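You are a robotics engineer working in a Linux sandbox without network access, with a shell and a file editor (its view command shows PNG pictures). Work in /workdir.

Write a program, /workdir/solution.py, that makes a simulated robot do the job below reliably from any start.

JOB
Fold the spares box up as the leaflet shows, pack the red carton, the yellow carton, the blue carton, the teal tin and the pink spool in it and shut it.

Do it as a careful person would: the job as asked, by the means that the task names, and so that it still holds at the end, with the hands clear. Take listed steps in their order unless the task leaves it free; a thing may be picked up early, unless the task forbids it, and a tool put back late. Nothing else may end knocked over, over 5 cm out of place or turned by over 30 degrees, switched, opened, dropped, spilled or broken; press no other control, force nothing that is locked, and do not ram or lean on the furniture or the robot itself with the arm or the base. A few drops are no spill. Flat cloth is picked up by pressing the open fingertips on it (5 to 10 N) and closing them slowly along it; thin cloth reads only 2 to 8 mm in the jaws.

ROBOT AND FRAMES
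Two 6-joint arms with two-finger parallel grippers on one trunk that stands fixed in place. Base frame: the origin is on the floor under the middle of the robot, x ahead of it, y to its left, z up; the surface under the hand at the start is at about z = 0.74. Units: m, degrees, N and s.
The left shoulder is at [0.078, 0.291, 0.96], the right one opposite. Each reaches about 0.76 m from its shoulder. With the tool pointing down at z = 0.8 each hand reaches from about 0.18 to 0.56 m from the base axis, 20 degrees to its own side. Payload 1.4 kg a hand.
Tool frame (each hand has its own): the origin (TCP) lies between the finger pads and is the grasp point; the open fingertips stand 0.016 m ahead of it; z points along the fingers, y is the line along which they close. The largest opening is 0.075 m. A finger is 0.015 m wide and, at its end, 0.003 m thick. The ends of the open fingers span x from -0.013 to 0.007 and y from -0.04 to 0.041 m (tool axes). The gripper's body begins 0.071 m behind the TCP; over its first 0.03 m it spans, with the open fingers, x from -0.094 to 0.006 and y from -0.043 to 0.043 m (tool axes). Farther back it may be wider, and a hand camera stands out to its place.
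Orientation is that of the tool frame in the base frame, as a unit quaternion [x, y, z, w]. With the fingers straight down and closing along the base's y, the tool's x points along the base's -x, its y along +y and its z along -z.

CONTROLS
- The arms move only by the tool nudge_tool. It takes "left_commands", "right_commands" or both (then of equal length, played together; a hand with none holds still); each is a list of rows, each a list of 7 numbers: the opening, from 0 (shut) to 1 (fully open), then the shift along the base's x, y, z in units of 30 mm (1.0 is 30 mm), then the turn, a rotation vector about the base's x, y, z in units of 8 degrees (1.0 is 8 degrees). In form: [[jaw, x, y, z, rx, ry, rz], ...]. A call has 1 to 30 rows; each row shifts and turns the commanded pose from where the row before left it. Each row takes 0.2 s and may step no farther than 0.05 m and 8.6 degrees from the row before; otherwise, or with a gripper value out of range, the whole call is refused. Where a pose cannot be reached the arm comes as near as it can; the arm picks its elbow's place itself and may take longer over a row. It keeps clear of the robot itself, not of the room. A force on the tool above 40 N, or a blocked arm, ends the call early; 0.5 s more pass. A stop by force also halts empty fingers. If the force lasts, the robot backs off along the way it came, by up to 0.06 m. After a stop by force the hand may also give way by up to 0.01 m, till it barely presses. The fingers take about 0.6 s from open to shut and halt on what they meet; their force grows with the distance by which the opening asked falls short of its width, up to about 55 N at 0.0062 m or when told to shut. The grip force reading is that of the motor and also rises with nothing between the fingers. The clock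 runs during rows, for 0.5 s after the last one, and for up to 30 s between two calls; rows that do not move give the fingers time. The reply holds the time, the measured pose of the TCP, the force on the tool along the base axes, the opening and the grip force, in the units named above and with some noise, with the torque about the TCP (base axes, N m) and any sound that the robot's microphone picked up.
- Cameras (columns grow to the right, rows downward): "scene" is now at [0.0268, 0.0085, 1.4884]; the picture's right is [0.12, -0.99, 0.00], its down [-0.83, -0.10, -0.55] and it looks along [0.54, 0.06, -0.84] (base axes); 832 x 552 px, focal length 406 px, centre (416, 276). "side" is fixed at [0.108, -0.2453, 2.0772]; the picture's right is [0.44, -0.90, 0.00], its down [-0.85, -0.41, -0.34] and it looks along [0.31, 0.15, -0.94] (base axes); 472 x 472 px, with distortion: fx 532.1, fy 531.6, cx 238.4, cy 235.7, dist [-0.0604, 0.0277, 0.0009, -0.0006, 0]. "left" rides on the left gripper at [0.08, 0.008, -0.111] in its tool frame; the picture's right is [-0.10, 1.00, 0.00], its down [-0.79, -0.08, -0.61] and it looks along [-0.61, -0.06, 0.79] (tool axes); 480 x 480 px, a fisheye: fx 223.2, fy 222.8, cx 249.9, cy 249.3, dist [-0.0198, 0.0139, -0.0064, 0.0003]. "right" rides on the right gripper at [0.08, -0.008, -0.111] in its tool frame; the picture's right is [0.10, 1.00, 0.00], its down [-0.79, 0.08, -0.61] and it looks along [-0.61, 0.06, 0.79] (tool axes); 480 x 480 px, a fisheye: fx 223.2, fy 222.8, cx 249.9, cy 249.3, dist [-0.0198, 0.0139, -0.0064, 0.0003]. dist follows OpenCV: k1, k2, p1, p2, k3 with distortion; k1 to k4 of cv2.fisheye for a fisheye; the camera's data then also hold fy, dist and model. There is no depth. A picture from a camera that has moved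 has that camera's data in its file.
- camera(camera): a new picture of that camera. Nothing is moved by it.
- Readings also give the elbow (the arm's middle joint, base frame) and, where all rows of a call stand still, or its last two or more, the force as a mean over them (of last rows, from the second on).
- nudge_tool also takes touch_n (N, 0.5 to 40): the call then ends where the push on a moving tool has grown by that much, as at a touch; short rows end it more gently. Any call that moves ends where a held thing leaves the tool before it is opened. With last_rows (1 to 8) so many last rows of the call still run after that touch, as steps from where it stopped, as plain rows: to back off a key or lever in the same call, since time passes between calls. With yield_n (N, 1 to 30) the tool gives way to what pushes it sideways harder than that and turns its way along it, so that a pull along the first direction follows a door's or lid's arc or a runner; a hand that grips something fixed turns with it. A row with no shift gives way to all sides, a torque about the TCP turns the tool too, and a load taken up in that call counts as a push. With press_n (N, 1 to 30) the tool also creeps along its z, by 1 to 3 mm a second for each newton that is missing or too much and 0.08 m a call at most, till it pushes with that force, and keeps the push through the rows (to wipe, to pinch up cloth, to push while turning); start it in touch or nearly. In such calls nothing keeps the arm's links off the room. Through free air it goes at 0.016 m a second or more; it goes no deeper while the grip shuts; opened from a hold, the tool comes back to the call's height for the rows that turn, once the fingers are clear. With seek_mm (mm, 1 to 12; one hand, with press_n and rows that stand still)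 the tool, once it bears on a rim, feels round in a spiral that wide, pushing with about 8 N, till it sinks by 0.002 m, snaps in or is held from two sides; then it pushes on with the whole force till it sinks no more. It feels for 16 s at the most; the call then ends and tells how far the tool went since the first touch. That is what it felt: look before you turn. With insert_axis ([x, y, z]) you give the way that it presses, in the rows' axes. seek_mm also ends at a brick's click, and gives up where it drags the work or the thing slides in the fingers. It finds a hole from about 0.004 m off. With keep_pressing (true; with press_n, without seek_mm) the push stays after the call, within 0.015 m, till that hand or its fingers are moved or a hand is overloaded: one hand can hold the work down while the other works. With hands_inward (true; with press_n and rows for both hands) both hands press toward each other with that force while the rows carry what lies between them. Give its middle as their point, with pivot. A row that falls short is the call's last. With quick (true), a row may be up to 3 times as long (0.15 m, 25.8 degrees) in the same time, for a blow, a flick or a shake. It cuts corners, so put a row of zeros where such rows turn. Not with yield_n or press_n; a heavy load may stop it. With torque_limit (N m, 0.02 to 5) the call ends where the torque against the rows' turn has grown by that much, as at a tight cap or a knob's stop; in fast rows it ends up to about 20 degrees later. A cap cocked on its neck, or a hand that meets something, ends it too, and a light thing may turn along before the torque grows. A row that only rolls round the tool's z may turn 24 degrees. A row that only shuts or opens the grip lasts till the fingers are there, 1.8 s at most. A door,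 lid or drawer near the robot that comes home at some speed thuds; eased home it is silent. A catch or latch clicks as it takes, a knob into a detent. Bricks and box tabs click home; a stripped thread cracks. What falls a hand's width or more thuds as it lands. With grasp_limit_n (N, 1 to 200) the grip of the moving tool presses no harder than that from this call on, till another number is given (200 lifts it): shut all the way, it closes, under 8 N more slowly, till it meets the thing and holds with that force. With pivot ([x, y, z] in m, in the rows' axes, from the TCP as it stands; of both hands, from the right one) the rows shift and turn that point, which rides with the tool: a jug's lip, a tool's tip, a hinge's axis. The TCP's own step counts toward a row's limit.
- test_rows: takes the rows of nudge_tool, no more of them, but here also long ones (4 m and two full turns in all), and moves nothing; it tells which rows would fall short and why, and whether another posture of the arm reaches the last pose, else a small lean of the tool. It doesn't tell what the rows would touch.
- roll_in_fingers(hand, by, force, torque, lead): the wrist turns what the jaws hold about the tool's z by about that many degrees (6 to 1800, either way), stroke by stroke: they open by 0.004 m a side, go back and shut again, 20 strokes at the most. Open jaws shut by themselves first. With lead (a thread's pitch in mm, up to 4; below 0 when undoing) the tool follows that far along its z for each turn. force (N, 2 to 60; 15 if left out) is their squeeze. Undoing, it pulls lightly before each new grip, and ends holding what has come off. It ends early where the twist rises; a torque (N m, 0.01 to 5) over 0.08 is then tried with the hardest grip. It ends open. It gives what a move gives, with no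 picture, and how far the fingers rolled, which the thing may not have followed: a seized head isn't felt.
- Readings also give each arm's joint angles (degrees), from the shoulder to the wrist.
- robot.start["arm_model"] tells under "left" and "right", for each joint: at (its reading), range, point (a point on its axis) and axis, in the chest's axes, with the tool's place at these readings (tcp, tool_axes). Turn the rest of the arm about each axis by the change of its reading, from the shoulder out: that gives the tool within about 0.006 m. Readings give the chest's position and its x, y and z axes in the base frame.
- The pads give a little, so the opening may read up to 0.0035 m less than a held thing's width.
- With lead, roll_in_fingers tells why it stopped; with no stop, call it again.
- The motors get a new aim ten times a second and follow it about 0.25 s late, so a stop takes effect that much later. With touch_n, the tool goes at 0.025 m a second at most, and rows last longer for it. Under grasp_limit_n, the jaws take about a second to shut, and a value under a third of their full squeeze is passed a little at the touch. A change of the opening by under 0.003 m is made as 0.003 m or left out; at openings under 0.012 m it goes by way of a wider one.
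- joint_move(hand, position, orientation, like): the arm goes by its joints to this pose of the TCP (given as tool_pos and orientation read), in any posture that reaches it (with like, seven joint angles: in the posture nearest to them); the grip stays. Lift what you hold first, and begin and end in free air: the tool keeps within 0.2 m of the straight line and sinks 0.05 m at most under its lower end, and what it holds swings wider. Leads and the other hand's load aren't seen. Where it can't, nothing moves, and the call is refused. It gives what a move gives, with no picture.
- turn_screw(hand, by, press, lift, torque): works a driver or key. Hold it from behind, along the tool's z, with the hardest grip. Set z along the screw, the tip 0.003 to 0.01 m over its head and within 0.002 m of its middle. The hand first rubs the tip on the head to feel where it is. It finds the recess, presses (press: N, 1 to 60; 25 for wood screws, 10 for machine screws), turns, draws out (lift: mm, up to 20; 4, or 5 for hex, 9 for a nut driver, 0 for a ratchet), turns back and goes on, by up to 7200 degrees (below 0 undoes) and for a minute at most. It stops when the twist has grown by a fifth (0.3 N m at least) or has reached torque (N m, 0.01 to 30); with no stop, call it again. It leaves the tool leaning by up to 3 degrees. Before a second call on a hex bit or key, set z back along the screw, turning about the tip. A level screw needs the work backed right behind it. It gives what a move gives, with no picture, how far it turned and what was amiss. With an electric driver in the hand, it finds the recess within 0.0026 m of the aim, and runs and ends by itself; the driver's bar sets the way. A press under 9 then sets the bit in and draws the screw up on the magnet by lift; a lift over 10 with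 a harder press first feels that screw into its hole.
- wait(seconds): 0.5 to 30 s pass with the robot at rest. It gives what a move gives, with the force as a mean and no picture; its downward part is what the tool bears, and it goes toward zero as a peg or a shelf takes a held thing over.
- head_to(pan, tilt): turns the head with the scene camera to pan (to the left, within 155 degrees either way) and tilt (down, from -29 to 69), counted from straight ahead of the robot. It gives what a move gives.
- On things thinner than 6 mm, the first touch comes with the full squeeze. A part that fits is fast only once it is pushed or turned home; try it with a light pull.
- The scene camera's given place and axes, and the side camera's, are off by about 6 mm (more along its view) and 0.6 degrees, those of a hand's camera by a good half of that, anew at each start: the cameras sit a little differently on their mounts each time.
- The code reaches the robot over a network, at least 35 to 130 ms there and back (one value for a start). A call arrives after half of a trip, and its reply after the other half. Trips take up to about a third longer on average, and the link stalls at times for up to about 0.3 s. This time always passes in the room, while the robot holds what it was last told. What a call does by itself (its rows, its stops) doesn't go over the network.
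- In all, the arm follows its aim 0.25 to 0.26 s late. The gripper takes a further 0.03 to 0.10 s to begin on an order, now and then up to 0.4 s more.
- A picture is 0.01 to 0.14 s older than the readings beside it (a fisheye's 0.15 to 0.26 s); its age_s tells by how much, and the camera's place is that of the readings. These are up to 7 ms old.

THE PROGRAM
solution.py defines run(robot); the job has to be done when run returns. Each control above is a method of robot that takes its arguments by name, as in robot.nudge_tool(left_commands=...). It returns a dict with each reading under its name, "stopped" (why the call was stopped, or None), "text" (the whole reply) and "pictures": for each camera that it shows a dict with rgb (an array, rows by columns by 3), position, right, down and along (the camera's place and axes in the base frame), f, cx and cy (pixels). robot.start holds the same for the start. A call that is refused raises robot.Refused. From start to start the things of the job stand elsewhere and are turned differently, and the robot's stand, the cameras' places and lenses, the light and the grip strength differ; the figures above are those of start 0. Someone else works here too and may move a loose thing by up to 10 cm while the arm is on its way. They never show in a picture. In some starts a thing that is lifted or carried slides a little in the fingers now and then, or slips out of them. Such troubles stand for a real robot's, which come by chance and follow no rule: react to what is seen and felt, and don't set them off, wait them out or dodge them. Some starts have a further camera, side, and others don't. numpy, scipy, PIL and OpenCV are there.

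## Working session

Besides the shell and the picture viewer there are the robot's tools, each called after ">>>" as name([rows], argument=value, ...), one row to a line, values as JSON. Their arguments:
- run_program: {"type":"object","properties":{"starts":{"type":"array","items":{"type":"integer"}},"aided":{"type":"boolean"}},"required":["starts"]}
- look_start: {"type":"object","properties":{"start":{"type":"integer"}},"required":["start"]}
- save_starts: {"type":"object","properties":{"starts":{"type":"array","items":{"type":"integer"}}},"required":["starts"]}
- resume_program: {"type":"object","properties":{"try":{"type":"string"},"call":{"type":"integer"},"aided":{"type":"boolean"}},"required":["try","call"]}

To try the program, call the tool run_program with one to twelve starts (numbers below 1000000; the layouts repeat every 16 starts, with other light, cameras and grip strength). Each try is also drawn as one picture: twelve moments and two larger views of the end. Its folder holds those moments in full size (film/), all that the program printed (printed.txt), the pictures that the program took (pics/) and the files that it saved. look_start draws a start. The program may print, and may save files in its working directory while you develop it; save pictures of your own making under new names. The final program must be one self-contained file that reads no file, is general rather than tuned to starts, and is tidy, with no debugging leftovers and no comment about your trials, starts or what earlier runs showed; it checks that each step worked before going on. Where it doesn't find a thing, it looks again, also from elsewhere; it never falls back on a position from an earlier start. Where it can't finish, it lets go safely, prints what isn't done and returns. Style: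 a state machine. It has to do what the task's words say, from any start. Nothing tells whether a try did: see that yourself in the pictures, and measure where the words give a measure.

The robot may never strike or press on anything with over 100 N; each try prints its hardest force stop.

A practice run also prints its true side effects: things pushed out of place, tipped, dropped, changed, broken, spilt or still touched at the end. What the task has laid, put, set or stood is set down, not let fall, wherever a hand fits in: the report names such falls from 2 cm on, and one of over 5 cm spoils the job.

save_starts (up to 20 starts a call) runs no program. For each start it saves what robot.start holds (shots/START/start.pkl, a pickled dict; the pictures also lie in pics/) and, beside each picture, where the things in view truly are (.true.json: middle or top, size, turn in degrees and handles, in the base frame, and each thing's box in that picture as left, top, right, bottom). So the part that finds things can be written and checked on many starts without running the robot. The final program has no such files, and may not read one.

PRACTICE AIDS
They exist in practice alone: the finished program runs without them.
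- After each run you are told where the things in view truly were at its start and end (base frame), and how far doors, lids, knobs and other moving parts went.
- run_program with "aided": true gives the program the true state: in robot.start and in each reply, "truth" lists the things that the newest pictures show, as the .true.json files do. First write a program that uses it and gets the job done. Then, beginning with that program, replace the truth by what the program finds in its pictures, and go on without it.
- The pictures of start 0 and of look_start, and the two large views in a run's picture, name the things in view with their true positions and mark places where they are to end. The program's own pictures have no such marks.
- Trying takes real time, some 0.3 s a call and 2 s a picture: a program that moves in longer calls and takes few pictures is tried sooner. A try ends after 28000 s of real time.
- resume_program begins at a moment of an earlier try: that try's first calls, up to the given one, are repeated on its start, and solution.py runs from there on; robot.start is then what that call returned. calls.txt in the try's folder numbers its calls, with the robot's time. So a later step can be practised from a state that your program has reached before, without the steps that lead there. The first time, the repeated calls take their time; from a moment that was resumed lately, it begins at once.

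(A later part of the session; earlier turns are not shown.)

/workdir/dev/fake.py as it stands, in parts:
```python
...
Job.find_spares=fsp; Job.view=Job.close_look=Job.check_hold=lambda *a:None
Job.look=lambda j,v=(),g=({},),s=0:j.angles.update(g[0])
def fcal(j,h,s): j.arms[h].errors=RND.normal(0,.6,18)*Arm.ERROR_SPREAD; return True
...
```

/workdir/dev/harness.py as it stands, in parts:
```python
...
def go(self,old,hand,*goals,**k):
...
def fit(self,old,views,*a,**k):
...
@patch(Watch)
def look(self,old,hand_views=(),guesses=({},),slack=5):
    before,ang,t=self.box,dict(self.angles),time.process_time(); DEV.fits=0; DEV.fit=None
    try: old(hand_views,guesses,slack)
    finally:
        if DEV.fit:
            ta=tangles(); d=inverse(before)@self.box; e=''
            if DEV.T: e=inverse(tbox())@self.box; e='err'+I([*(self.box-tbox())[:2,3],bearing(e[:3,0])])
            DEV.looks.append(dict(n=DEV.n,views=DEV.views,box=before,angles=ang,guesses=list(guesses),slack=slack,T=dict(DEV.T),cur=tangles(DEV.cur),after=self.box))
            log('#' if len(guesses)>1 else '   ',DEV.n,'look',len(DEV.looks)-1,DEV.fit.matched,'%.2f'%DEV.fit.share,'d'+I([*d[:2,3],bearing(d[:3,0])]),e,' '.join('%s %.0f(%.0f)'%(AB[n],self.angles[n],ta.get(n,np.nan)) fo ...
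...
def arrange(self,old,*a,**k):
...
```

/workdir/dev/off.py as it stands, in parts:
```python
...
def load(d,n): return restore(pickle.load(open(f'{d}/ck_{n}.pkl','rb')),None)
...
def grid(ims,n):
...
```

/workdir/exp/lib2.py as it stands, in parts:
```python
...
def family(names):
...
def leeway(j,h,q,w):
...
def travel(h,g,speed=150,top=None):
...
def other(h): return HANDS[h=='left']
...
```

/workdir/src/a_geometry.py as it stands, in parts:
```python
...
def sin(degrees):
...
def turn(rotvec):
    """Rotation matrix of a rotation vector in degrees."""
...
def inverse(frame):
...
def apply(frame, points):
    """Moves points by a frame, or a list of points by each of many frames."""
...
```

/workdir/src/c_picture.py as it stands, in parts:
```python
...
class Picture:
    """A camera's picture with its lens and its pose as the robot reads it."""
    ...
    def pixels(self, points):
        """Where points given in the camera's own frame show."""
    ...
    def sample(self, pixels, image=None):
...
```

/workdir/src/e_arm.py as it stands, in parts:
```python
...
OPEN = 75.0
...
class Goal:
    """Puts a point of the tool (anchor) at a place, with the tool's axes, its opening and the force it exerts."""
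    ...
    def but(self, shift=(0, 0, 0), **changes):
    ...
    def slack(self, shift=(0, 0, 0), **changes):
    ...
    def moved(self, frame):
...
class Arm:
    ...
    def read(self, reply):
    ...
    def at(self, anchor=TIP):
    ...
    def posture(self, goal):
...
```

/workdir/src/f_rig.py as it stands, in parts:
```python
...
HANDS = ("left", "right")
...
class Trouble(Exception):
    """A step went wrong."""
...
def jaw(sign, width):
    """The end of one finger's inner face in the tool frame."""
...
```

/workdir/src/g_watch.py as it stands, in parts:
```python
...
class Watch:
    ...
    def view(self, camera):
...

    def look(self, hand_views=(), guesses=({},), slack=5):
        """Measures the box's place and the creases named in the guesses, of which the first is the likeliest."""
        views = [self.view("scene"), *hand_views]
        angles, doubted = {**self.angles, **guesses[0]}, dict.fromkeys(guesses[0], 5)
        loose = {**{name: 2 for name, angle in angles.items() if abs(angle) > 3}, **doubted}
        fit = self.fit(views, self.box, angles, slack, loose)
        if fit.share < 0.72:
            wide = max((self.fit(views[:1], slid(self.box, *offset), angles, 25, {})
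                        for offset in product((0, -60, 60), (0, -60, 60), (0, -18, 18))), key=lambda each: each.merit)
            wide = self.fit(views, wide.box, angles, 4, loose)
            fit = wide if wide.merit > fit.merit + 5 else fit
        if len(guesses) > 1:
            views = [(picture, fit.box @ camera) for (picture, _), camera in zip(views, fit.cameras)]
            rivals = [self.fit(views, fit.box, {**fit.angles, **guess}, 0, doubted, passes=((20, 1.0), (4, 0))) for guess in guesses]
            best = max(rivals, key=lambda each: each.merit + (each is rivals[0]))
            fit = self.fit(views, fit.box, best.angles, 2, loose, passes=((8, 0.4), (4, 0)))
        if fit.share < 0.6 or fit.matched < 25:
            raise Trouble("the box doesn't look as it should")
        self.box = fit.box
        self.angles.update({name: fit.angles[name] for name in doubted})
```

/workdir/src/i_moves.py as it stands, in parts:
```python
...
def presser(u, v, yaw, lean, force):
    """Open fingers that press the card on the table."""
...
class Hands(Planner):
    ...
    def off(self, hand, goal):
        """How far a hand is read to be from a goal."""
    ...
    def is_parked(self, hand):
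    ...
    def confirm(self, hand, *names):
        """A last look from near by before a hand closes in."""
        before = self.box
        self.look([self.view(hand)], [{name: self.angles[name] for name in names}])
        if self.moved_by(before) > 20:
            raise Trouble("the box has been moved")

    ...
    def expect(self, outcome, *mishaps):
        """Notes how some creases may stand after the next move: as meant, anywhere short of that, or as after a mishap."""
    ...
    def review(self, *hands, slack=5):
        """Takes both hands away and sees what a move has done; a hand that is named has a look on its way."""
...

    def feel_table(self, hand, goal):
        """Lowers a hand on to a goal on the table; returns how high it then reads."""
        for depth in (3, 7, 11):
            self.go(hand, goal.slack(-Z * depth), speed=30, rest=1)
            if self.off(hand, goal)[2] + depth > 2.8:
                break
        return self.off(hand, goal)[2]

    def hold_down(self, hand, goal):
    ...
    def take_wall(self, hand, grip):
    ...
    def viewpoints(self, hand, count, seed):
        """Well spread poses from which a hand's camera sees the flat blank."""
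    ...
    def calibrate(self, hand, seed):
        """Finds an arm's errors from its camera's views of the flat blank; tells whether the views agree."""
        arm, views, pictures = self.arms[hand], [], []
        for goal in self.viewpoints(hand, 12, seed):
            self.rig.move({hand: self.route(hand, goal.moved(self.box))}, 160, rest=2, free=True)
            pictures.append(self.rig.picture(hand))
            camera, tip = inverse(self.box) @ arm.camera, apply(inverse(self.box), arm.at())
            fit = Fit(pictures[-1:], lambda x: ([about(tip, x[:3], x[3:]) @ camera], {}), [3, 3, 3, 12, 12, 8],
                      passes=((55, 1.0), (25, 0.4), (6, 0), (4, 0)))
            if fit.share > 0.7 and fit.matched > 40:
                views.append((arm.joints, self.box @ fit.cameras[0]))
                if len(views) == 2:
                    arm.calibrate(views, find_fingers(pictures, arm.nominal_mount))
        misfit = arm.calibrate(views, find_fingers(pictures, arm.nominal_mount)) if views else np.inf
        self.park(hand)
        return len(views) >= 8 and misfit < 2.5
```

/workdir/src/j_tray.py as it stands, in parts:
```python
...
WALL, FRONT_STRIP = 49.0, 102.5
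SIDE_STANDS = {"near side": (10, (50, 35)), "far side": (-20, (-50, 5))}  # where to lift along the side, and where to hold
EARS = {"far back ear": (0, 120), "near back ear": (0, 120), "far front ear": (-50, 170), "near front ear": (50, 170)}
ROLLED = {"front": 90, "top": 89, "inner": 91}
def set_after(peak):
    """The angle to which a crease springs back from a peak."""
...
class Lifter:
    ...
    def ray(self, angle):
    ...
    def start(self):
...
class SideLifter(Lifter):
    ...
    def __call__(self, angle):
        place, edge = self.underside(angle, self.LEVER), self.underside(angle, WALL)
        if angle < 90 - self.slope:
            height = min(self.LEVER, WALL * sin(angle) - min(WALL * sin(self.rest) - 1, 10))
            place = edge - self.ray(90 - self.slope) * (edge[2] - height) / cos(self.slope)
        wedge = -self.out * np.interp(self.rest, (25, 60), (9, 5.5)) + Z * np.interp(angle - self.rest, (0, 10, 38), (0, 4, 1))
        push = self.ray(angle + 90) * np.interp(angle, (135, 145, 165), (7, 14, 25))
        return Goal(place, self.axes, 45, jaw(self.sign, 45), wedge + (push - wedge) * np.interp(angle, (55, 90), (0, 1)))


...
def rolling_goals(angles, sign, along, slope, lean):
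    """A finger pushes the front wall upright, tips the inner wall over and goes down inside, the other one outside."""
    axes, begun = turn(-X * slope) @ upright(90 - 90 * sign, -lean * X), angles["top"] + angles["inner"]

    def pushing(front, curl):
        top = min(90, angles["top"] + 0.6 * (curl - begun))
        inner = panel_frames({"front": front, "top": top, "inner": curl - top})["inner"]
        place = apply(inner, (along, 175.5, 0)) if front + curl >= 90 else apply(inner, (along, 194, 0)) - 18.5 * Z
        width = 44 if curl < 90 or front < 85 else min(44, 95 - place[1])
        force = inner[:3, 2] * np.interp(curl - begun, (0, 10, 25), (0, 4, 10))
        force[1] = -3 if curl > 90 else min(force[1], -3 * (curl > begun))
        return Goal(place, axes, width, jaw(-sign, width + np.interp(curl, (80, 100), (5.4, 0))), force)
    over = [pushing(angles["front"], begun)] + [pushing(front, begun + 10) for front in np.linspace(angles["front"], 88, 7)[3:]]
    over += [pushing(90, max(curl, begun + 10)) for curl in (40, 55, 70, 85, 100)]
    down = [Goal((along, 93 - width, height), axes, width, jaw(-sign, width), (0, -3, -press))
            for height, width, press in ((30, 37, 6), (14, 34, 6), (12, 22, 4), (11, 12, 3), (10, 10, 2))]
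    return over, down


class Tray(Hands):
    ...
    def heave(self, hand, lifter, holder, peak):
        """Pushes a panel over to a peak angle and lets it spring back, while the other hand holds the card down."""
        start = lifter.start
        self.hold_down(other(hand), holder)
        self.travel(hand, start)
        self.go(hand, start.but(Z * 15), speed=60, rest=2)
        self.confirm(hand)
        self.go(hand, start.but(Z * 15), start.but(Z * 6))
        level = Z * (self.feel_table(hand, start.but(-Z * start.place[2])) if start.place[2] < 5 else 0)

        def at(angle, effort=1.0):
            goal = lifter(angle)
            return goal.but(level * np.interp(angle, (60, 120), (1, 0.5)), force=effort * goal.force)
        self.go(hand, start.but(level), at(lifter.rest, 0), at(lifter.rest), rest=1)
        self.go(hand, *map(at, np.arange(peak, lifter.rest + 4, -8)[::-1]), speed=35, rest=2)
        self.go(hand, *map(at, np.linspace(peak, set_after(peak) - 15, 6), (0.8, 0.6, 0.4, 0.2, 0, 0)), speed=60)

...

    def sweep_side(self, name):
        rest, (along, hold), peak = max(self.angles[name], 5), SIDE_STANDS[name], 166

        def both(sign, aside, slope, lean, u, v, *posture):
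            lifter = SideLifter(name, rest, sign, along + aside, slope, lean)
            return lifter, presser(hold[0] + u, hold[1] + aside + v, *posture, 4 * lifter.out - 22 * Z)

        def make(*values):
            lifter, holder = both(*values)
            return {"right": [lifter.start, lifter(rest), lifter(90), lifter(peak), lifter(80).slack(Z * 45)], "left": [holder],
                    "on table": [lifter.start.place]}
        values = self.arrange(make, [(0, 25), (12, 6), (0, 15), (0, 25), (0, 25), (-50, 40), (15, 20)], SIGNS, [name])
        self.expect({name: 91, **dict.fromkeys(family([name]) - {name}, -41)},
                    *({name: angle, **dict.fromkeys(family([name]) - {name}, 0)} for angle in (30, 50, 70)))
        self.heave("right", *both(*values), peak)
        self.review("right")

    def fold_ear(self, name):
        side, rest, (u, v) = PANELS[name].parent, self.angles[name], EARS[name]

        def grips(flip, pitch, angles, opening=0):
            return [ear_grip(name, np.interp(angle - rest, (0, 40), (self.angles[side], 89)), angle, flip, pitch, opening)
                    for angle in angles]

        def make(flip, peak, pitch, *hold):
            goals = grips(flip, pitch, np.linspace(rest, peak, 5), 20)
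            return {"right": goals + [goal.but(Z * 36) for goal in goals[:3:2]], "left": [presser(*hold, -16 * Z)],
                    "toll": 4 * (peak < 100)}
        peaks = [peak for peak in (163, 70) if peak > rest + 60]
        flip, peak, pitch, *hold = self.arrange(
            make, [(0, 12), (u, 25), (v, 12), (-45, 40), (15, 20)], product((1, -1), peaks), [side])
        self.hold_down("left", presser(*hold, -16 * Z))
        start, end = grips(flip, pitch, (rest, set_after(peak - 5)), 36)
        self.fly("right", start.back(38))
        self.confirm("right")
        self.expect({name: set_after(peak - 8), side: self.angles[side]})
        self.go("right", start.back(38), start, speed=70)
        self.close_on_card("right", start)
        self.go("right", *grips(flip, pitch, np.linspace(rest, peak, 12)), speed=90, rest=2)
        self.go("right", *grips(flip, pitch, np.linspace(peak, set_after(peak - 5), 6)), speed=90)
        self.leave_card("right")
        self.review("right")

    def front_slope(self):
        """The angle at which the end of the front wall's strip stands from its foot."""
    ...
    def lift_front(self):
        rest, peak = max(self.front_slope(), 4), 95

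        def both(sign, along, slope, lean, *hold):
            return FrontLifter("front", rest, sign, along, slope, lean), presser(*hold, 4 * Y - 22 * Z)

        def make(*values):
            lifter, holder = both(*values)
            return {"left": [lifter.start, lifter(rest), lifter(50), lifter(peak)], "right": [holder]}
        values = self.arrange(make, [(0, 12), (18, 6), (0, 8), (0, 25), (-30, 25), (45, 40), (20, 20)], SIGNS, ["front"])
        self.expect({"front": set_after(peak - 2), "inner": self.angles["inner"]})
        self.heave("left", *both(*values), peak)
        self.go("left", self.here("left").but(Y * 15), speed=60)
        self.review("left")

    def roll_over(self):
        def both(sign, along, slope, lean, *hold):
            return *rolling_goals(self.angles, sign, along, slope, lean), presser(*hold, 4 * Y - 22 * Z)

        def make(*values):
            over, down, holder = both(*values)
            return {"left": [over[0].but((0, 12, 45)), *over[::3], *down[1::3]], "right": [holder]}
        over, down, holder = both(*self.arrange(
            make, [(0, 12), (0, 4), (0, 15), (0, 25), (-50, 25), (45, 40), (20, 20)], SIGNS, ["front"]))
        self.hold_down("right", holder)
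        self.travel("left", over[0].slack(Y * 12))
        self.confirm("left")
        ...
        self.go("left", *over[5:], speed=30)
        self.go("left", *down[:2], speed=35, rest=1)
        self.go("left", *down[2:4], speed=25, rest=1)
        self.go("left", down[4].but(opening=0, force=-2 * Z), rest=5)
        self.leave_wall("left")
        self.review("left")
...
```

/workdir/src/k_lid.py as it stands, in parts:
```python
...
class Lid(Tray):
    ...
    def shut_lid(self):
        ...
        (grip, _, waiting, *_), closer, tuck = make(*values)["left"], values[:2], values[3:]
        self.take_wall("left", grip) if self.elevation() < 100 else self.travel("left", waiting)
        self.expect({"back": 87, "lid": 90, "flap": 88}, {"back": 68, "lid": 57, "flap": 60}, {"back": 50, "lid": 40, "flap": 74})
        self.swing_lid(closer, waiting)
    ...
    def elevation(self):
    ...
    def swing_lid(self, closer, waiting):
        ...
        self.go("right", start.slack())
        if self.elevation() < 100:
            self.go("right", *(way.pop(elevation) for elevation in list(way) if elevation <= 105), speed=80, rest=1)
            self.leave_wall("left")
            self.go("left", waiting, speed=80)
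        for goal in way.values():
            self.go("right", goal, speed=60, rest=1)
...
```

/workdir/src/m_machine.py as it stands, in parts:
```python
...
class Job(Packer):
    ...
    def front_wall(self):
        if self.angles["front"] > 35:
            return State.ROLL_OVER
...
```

```bash
cd /workdir && sed -n 44,75p exp/e8.py | cut -c1-240; for r in 046 052; do echo == $r; cut -c1-170 runs/${r}*/log.txt | head -34; done
```

```text
    Hd=choose(rolling,(0,0,0,*hold0),(12,4,15,25,25,40,20),((1,),(-1,)),['front'])[other(h)][0]
    S=G(*got,rest,i0).but(Y*12,force=(0,0,0)); park(h); hold(other(h),Hd); travel(h,S); look2(h,{'front':4},5,True)
    go('up',h,[S,G(*got,rest,i0)]+[G(*got,t,i0+10) for t in np.linspace(rest+20,88,4)],50)
    settle(h,G(*got,88,i0+10),axes=(0,0,1),tag='set'); dz=Z*(here(h).place-G(*got,88,i0+10).place)[2]
    for ps in ((40,55),(70,),(85,100),(115,130),(145,160),(170,180)):
        go(f'psi{ps[-1]}',h,[G(*got,90,p).but(dz*np.interp(p,(50,100),(1,0))) for p in ps],35); j.rig.picture('scene'); log('    want',I(G(*got,90,ps[-1]).place))
    go('squeeze',h,G(*got,91,180).but(opening=0),rest=3,grasp_limit_n=35); j.rig.picture('scene'); log('    ',truth())
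    g=G(*got,91,180).but(force=(0,0,0),opening=30); go('open',h,g,rest=2,grasp_limit_n=200)
    rise(h,110); look2(h,{n:8 for n in ('front','top','inner','near side','far side')}); park(h); park(other(h)); j.rig.picture('scene'); log(truth())
def e3(j):
    j.arms['right'].errors=vec(1,.5,.1,3.6,3.3,-.8,0,.1,.1,.4,.8,5.4,.4,-.7,.5,24,5.8,2.5)
    park('left'); park('right'); ear('right','near front ear',145,(50,170,-45,15))
def f0(j): pinch('left','inner',46.5,names=['top','inner']); log(truth())
def f00(j): park('left'); pinch('right','inner',46.5,names=['top','inner'],tilt=40,a0=5); log(truth())
def f1(j):
    j.angles['front']=(j.angles['top']*53+j.angles['inner']*46)/102
    assert lift('left','front',102.5,95,(0,-30,45,20),names=['top','inner'],lam0=18,H=6)
def f2(j): roll('left',(0,-50,45,20))
def main(j): stages(s1,s2,e1,e2,e3,f0,f00,f1,f2)
== 046
  plan rolling 6.7 (1,) [-6 4 19 -1 -69 90 44] {'rcard': 2.5}
270 hold R[ -4.2 -70.9   2.4] F[0 -2 24] w60.2 g0 BEf=86 FEf=85 Sf=87 BEn=86 FEn=84 Sn=88 box[388 -220 0] -1
273 up L[-5.7 75.7 85.4] F[-4 7 1] w43.8 g0 FW=90 IW=22 BEf=86 FEf=90 Sf=87 BEn=86 FEn=90 WT=6 box[388 -219 0] 0
274 p70 L[-6.2 55.7 57.8] F[1 1 6] w44.0 g0 FW=90 IW=35 BEf=86 FEf=91 Sf=88 BEn=86 FEn=92 WT=54 box[388 -219 0] 0
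275 p100 L[-8.9 54.9 34.9] F[2 -2 3] w37.0 g0 FW=90 IW=34 BEf=86 FEf=90 BEn=86 FEn=92 Sn=89 WT=90 box[388 -219 0] 0
   ! 276 ['stopped in row 7 (left hand): the held thing left the tool; the commanded pose is now the measured one']
277 d14 L[-8.8 58.1 17.1] F[-3 9 9] w33.4 g3 FW=90 IW=47 BEf=86 FEf=90 BEn=86 FEn=90 Sn=90 WT=98 box[389 -218 0] 0
278 w12 L[-8.1 75.3 13.3] F[-5 9 4] w16.9 g34 FW=89 IW=89 BEf=86 FEf=90 BEn=86 FEn=90 Sn=90 WT=79 box[389 -220 0] 0
279 squeeze L[-7.5 80.8 13.1] F[1 -3 4] w10.3 g48 FW=90 IW=108 BEf=86 FEf=90 BEn=86 FEn=90 Sn=90 WT=70 box[389 -220 0] 0
     FW=90 IW=108 BEf=86 FEf=90 BEn=86 FEn=90 Sn=90 WT=70 box[389 -220 0] 0
281 open L[-6.6 80.6 10.3] F[-1 1 0] w30.0 g0 FW=90 IW=108 BEf=86 FEf=90 BEn=86 FEn=90 Sn=90 WT=70 box[389 -220 0] 0
  look 3 56 0.70 [0 3 0 0 0 -1] FW 87(90) WT 67(70) IW 106(108) Sn 93(90) Sf 98(90)
BEf=86 BEn=86 Sn=90 box[398 -218 0] 1
CHECKPOINT 289 f2 t=720
== 052
  look 1 85 0.82 [1 9 1 0 0 0] WT 69(70) IW 108(108)
    tab {'front': 89.7, 'top': 69.8, 'inner': 107.8} [ 0.  82.9  3.5]
293 down R[-0.6 77.2 15.9] F[-3 0 1] w59.0 g0 FW=90 IW=108 BEf=86 Sf=90 BEn=86 FEn=90 Sn=90 WT=70 box[398 -218 0] 1
    tab {'front': 89.7, 'top': 69.8, 'inner': 107.8} [ 0.  82.9  3.5]
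294 sq R[-0.9 82.  13. ] F[0 2 10] w9.0 g56 FW=90 IW=111 BEf=86 Sf=90 BEn=86 FEn=90 Sn=90 WT=69 box[396 -223 0] 0
    tab {'front': 90.5, 'top': 68.8, 'inner': 111.3} [ 0.  85.   3.5]
295 25 R[-3.9 79.3  9.2] F[0 3 23] w8.8 g55 FW=90 IW=112 BEf=86 Sf=90 BEn=86 FEn=90 Sn=90 WT=68 box[396 -223 0] 0
    tab {'front': 90.5, 'top': 68.5, 'inner': 111.5} [ 0.  85.   3.5]
296 lim20 R[-4.4 79.3  7.8] F[1 1 24] w9.2 g22 FW=90 IW=104 BEf=86 Sf=90 BEn=86 FEn=90 Sn=90 WT=76 box[396 -223 0] 0
    tab {'front': 90.5, 'top': 76.0, 'inner': 104.4} [ 0.  85.   2.6]
297 lim13 R[-5.6 78.6 -0.1] F[1 3 19] w9.4 g12 FW=90 IW=102 BEf=86 Sf=90 BEn=86 FEn=90 Sn=90 WT=79 box[395 -223 0] 0
    tab {'front': 90.5, 'top': 78.9, 'inner': 101.5} [ 0.  85.   2.3]
298 lim8 R[-5.3 78.9  0. ] F[2 2 19] w9.5 g6 FW=90 IW=101 BEf=86 Sf=90 BEn=86 FEn=90 Sn=90 WT=79 box[395 -223 0] 0
    tab {'front': 90.5, 'top': 79.3, 'inner': 101.1} [ 0.  85.   2.2]
299 open R[ 0.2 91.2 12.1] F[0 -1 0] w30.1 g0 FW=90 IW=100 BEf=86 Sf=90 BEn=86 FEn=90 Sn=90 WT=79 box[395 -224 0] 0
    tab {'front': 89.5, 'top': 79.3, 'inner': 99.8} [ 0.  83.9  2.4]
  plan pressing 0.0 (90,) [8] {}
  look 3 33 0.49 [0 -3 -5 0 0 1] 
   ! 308 ['heard: click, click']
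308 press10 R[-0.3 86.8 51.9] F[-1 1 10] w0.0 g39 FW=90 IW=98 BEf=86 Sf=90 BEn=86 Sn=90 WT=81 box[395 -224 0] 0
    tab {'front': 89.5, 'top': 80.6, 'inner': 98.4} [ 0.  83.7  2.2]
309 press20 R[-1.8 85.7 49.3] F[0 0 17] w0.0 g39 FW=90 IW=92 BEf=86 Sf=90 BEn=86 Sn=90 WT=87 box[395 -224 0] 0
    tab {'front': 90.5, 'top': 87.2, 'inner': 92.0} [ 0.  83.8  1.3]
310 press30 R[-5.3 84.6 45.7] F[1 2 27] w0.0 g38 FW=90 IW=89 BEf=86 Sf=90 BEn=86 Sn=90 WT=90 box[395 -224 0] 0
    tab {'front': 90.5, 'top': 90.2, 'inner': 88.9} [ 0.  83.7  0.9]
  look 5 49 0.67 [1 -15 -1 0 0 0] WT 89(90) IW 88(89)
    tab {'front': 89.4, 'top': 90.4, 'inner': 88.8} [ 0.  83.8  1. ]
CHECKPOINT 314 f3 t=769
```

```bash
cd /workdir && grep -B3 -m1 'TROUBLE' runs/070_start13/log.txt | cut -c1-170; grep -A7 -m1 '^= fold_ear near side 3.7' runs/070_start13/log.txt | cut -c1-150; grep -h '^    [0-9]* look' runs/070_*/log.txt | awk '{print $5}' | sort -n | awk '{a[NR]=$1} END{print NR,a[1],a[int(NR*.05)],a[int(NR*.1)],a[int(NR*.2)],a[int(NR*.5)]}'; grep -h 'spare ' runs/070_*/log.txt | cut -c1-80; sed -n '/^# 225/,/^# 258/p' runs/070_start13/log.txt | cut -c1-150
```

```text
    292 hold_down+3 L[92 178 11] off[0 0 2] F[-8 3 1] w59.8 g0 
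    293 hold_down+4 L[92 178 3] off[-3 1 -2] F[2 -1 15] w59.5 g0 
    296 look 38 47 0.38 d[0 0 0] err[0 3 0]  5s
# TROUBLE the box doesn't look as it should look<look<confirm<fold_ear
= fold_ear near side 3.7/0 [-1 163 11 92 178 -72 35] at [417 -227 -9]  
    291 look 37 229 0.93 d[0 0 0] err[0 3 0]  0s
    292 hold_down+3 L[92 178 11] off[0 0 2] F[-8 3 1] w59.8 g0 
    293 hold_down+4 L[92 178 3] off[-3 1 -2] F[2 -1 15] w59.5 g0 
    296 look 38 47 0.38 d[0 0 0] err[0 3 0]  5s
# TROUBLE the box doesn't look as it should look<look<confirm<fold_ear
@ 296 recover t=730
    297 withdraw+6 R[-121 108 63] off[0 0 0] F[-1 0 0] w49.9 g0 
184 0.17 0.39 0.81 0.86 0.90
    spare 1  red carton [-153 274] 0.63 h22 err[-2 0 0]
    spare 1  yellow carton [-64 253] 0.59 h22 err[-1 1 -1]
    spare 1  blue carton [91 246] 0.72 h22 err[-1 0 0]
    spare 1  teal tin [-68 327] 0.65 h22 err[0 1 0]
    spare 1  pink spool [44 333] 0.64 h16 err[1 1 0]
    spare 1  red carton [-202 293] 0.68 h22 err[-1 1 2]
    spare 1  yellow carton [-63 315] 0.53 h22 err[0 0 -1]
    spare 1  blue carton [48 307] 0.69 h22 err[-1 2 1]
    spare 1  teal tin [-121 381] 0.60 h22 err[1 2 0]
    spare 1  pink spool [-47 410] 0.63 h16 err[1 1 0]
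    spare 1  red carton [-79 295] 0.64 h22 err[-1 1 0]
    spare 1  yellow carton [-5 279] 0.52 h22 err[-2 0 -1]
    spare 1  blue carton [82 255] 0.61 h22 err[-1 1 -1]
    spare 1  teal tin [-23 374] 0.56 h22 err[0 2 0]
    spare 1  pink spool [111 363] 0.65 h16 err[0 2 0]
    spare 1  red carton [-185 219] 0.70 h22 err[-3 -1 1]
    spare 1  yellow carton [-102 273] 0.57 h22 err[-4 0 0]
    spare 1  blue carton [55 259] 0.73 h22 err[-4 2 1]
    spare 1  teal tin [-124 355] 0.66 h22 err[-3 1 0]
    spare 1  pink spool [-37 338] 0.61 h16 err[-2 1 0]
# 225 look 26 340 0.96 d[0 0 0] err[1 3 1] BEn 89(86) Sn 88(89) 2s
@ 225 ears t=546
    plan  fold_ear far side 413.8/28 [1 70 -4 -84 176 -124 8] at [393 -199 9] {'rjoints': 28, 'a0': 2, 'a1': 5} 1s
    plan free fold_ear far side 4.3/0 [-1 163 -12 -64 165 -80 24] at [444 -320 32]  3s
    plan  carry 0.0/0 [right near side 1 0 8] at [393 -199 9]  1s
    228 look 27 204 0.91 d[0 0 0] err[1 3 1]  0s
    229 take_wall+3 R[-102 0 22] off[1 0 0] F[0 0 2] w40.0 g0 
    230 close_on_card+1 R[-102 0 22] off[-1 -1 -1] F[0 0 0] w2.2 g52 Sn=90 box=[394 -202 8]
    232 leave_wall+1 R[-102 1 22] off[0 0 -1] F[0 0 0] w35.7 g0 box=[445 -323 32]
    233 rise+4 R[-102 1 70] off[0 0 -1] F[1 -1 -2] w35.7 g0 
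    236 look 28 265 0.87 d[1 0 0] err[1 3 0]  0s
    plan  fold_ear far side 1.2/0 [-1 163 -11 -67 169 -81 22] at [446 -320 32]  2s
= fold_ear far side 1.2/0 [-1 163 -11 -67 169 -81 22] at [446 -320 32]  moved
    239 look 29 209 0.89 d[0 0 0] err[1 3 0]  0s
    240 hold_down+3 L[-67 169 11] off[0 1 0] F[0 -1 1] w60.1 g0 
    241 hold_down+4 L[-67 169 3] off[-1 4 -3] F[-2 -1 16] w60.8 g3 
    244 look 30 91 0.81 d[0 0 0] err[1 3 0]  0s
    245 fold_ear+19 R[132 123 31] off[-1 -2 0] F[-2 1 0] w36.0 g0 
    246 close_on_card+1 R[132 123 31] off[-1 -1 -2] F[-1 -1 1] w2.2 g50 
    248 fold_ear+21 R[89 45 33] off[-3 10 -1] F[0 5 1] w3.1 g52 IW=1 FW=-1 FEf=145 Sf=91 box=[460 -317 38]
    249 fold_ear+22 R[57 90 33] off[6 5 0] F[-2 2 1] w2.2 g50 FEf=84 Sf=88
    250 leave_card+2 R[57 90 33] off[1 1 -2] F[-5 1 1] w24.2 g0 FEf=80
    251 leave_card+3 R[64 90 69] off[2 1 -1] F[-1 0 0] w24.2 g0 
    252 rise+4 R[64 90 75] off[2 0 0] F[1 -1 0] w24.2 g0 
    253 rise+4 L[-66 168 33] off[1 2 -4] F[2 0 0] w60.1 g0 
# 258 look 31 289 0.95 d[16 -3 6] err[1 3 0] FEf 79(80) Sf 87(88) 1s
```

View /workdir/runs/070_start13/film.png

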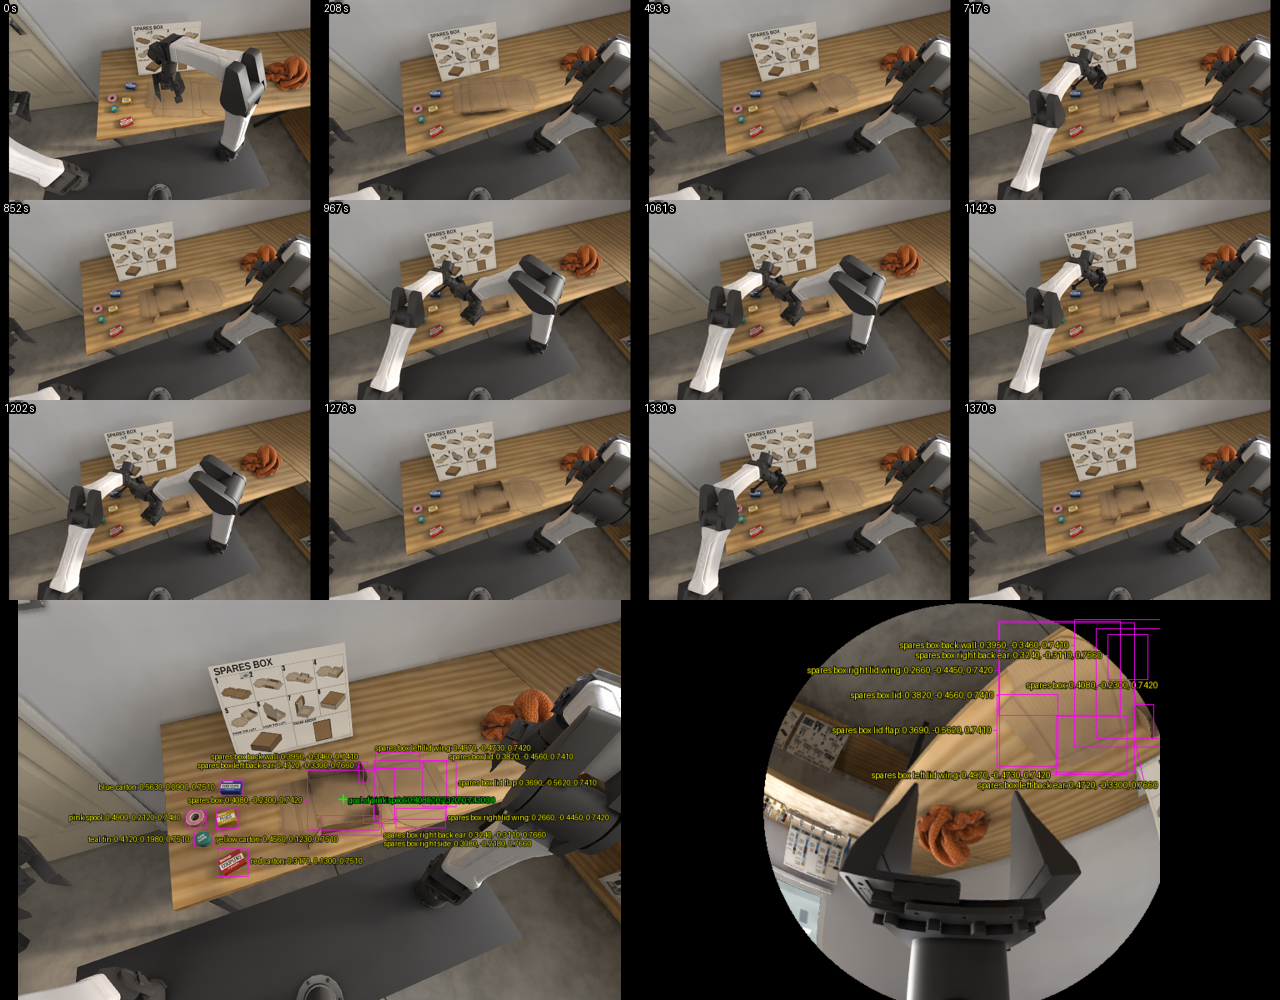

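```bash
cd /workdir && cat > dev/ed.py <<'E'
import glob
def sub(f,a,b,n=1):
    p=glob.glob(f'/workdir/src/{f}*')[0]; s=open(p).read()
    assert s.count(a)>=1,('missing',a[:60]); assert n==0 or s.count(a)==n,('count',s.count(a),a[:60])
    open(p,'w').write(s.replace(a,b))
def between(f,a,b,new):
    """replace from the start of a up to (not including) b"""
    p=glob.glob(f'/workdir/src/{f}*')[0]; s=open(p).read(); i=s.index(a); k=s.index(b,i+1) if b else len(s)
    open(p,'w').write(s[:i]+new+s[k:])
E
python3 - <<'E'
exec(open('/workdir/dev/ed.py').read())
# ---- looks
sub('g_','''    def look(self, hand_views=(), guesses=({},), slack=5):
        """Measures the box's place and the creases named in the guesses, of which the first is the likeliest."""''',
'''    def look(self, hand_views=(), guesses=({},), slack=5, held=False):
        """Measures the box's place and the creases named in the guesses, of which the first is the likeliest.

        A box that is held can't have gone far, and the arms may hide it.
        """''')
sub('g_','if fit.share < 0.72:','if fit.share < 0.72 and not held:')
sub('g_','''        if fit.share < 0.6 or fit.matched < 25:
            raise Trouble("the box doesn't look as it should")
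        self.box = fit.box
        self.angles.update({name: fit.angles[name] for name in doubted})
''','''        if fit.share > 0.6 and fit.matched > 25:
            self.box = fit.box
            self.angles.update({name: fit.angles[name] for name in doubted})
        elif not held:
            raise Trouble("the box doesn't look as it should")
''')
sub('i_','''        before = self.box
        self.look([self.view(hand)], [{name: self.angles[name] for name in names}])
''','''        before, held = self.box, not self.is_parked(other(hand))
        self.look([self.view(hand)], [{name: self.angles[name] for name in names}], 2.5 if held else 5, held)
''')
# ---- closed loop
sub('i_','''    def feel_table(''','''    def trace(self, hand, goals):
        """Leads a hand through goals, each time making up for what it missed the last one by; returns that shift."""
        shift = np.zeros(3)
        for goal in goals:
            self.go(hand, goal.but(shift), speed=35)
            shift = np.clip(shift - 0.6 * self.off(hand, goal), -20, 20)
        return shift

    def feel_table(''')
sub('j_','''        wedge = -self.out * np.interp(self.rest, (25, 60), (9, 5.5)) + Z * np.interp(angle - self.rest, (0, 10, 38), (0, 4, 1))
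        push = self.ray(angle + 90) * np.interp(angle, (135, 145, 165), (7, 14, 25))
        return Goal(place, self.axes, 45, jaw(self.sign, 45), wedge + (push - wedge) * np.interp(angle, (55, 90), (0, 1)))
''','''        wedge = -self.out * np.interp(angle, (30, 55), (9, 6)) + Z * np.interp(angle - self.rest, (0, 10, 38), (0, 4, 1))
        push = self.ray(angle + 90) * np.interp(angle, (135, 145, 165), (6.5, 14, 25))
        strain = np.interp(angle - self.rest, (0, 35), (np.interp(self.rest, (20, 40), (1, 0.2)), 1))
        return Goal(place, self.axes, 45, jaw(self.sign, 45), strain * (wedge + (push - wedge) * np.interp(angle, (55, 90), (0, 1))))
''')
sub('j_','''        self.go(hand, start.but(level), at(lifter.rest, 0), at(lifter.rest), rest=1)
        self.go(hand, *map(at, np.arange(peak, lifter.rest + 4, -8)[::-1]), speed=35, rest=2)
''','''        angles = np.arange(peak, lifter.rest + 4, -12)[::-1]
        self.go(hand, start.but(level), at(lifter.rest, 0), at(lifter.rest), rest=1)
        self.go(hand, *map(at, np.linspace(lifter.rest, max(lifter.rest + 4, 28), 4)), speed=35)
        shift = self.trace(hand, map(at, angles[(angles > 32) & (angles < 138)]))
        self.go(hand, *(at(angle).but(shift) for angle in np.linspace(min(peak, 138), peak, 4)), speed=35, rest=2)
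''')
# ---- either hand sweeps
sub('j_','''SIDE_STANDS = {"near side": (10, (50, 35)), "far side": (-20, (-50, 5))}  # where to lift along the side, and where to hold
''','''SIDE_STANDS = {"near side": (10, 50, 35), "far side": (-20, -50, 5)}  # where along a side the right hand lifts; where the left holds
''')
between('j_','    def sweep_side(','    def fold_ear(','''    def sweep_side(self, name):
        rest, (along, hold_u, hold_v), peak = max(self.angles[name], 5), SIDE_STANDS[name], 166

        def both(hand, sign, aside, slope, lean, u, v, yaw, holder_lean):
            mirror = 1 if hand == "right" else -1
            lifter = SideLifter(name, rest, sign, mirror * along + aside, slope, lean)
            return hand, lifter, presser(hold_u + u, mirror * hold_v + aside + v, mirror * yaw, holder_lean, 4 * lifter.out - 22 * Z)

        def make(*values):
            hand, lifter, holder = both(*values)
            return {hand: [lifter.start, lifter(rest), lifter(90), lifter(peak), lifter(80).slack(Z * 45)], other(hand): [holder],
                    "on table": [lifter.start.place]}
        hand, lifter, holder = both(*self.arrange(
            make, [(0, 25), (12, 6), (0, 15), (0, 25), (0, 25), (-50, 40), (15, 20)], product(HANDS, (1, -1)), [name]))
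        self.expect({name: 91, **dict.fromkeys(family([name]) - {name}, -41)},
                    *({name: angle, **dict.fromkeys(family([name]) - {name}, 0)} for angle in (30, 50, 70)))
        self.heave(hand, lifter, holder, peak)
        self.review(hand)

''')
# ---- ears: a first stroke of any size
between('j_','        def make(flip, peak, pitch, *hold):','        self.hold_down("left", presser(*hold, -16','''        def make(flip, whole, part, pitch, *hold):
            goals = grips(flip, pitch, np.linspace(rest, 163 if whole else part, 5), 20)
            return {"right": goals + [goal.but(Z * 36) for goal in goals[:3:2]], "left": [presser(*hold, -16 * Z)],
                    "toll": 0 if whole else 2.5}
        flip, whole, part, pitch, *hold = self.arrange(
            make, [(70, 10), (0, 12), (u, 25), (v, 12), (-45, 40), (15, 20)], product((1, -1), {True, rest > 0}), [side])
        peak = 163 if whole else part
''')
# ---- roll-over: the inner finger goes down past the inner wall's end
sub('j_','''    down = [Goal((along, 93 - width, height), axes, width, jaw(-sign, width), (0, -3, -press))
            for height, width, press in ((30, 37, 6), (14, 34, 6), (12, 22, 4), (11, 12, 3), (10, 10, 2))]
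''','''    down = [Goal((along, 93 - width + 42 * sin(inward), height), turn(X * (slope + inward)) @ axes, width, jaw(-sign, width), (0, -3, -press))
            for height, width, press, inward in ((30, 40, 6, 0), (14, 43, 5, 3), (6, 46, 3, 7), (6, 26, 2, 7), (6, 14, 2, 7))]
''')
sub('j_','''        self.go("left", *down[:2], speed=35, rest=1)
        self.go("left", *down[2:4], speed=25, rest=1)
        self.go("left", down[4].but(opening=0, force=-2 * Z), rest=5)
''','''        self.go("left", *down[:3], speed=35, rest=1)
        self.go("left", *down[3:], speed=25, rest=1)
        self.go("left", down[4].but(opening=0, force=-2 * Z), rest=5)
''')
sub('j_','rest, peak = max(self.front_slope(), 4), 95','rest, peak = max(self.front_slope(), 4), 98')
sub('j_','self.expect({"front": set_after(peak - 2), "inner"','self.expect({"front": set_after(peak - 15), "inner"')
sub('m_','self.angles["front"] > 35','self.angles["front"] > 28')
# ---- calibration: errors found on the way may put a viewpoint out of reach
sub('i_','''        for goal in self.viewpoints(hand, 12, seed):
''','''        for goal in self.viewpoints(hand, 12, seed):
            if self.leeway(hand, arm.posture(goal.moved(self.box))[None], OPEN)[0] < 0:
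                continue
''')
sub('k_','''        self.take_wall("left", grip) if self.elevation() < 100 else self.travel("left", waiting)
''','''        if self.elevation() < 100:
            self.take_wall("left", grip)
        else:
            self.travel("left", waiting)
''')
E
sed -i 's/def look(self,old,hand_views=(),guesses=({},),slack=5):/def look(self,old,hand_views=(),guesses=({},),slack=5,held=False):/; s/try: old(hand_views,guesses,slack)/try: old(hand_views,guesses,slack,held)/' dev/harness.py
sed -i 's/Job.look=lambda j,v=(),g=({},),s=0:/Job.look=lambda j,v=(),g=({},),s=0,h=0:/' dev/fake.py
cat > /tmp/t1.py <<'E'
exec(open('/workdir/dev/off.py').read())
ims=[]
for n in (0,7,12,14,5,10):
    s=pickle.load(open(f'/workdir/shots/{n}/start.pkl','rb')); p=Picture(s['pictures']['scene'])
    x,y=np.mgrid[:240,:400]*4.+np.reshape((50,-1050),(2,1,1)); px=p.pixels(apply(inverse(p.pose),np.dstack([x,y,np.full(x.shape,740.)])))
    ims.append(np.ascontiguousarray(p.sample(px,p.rgb)[::-1,::-1,::-1]))
grid(ims,3)
E
python3 /tmp/t1.py
```

```text
(no output)
```

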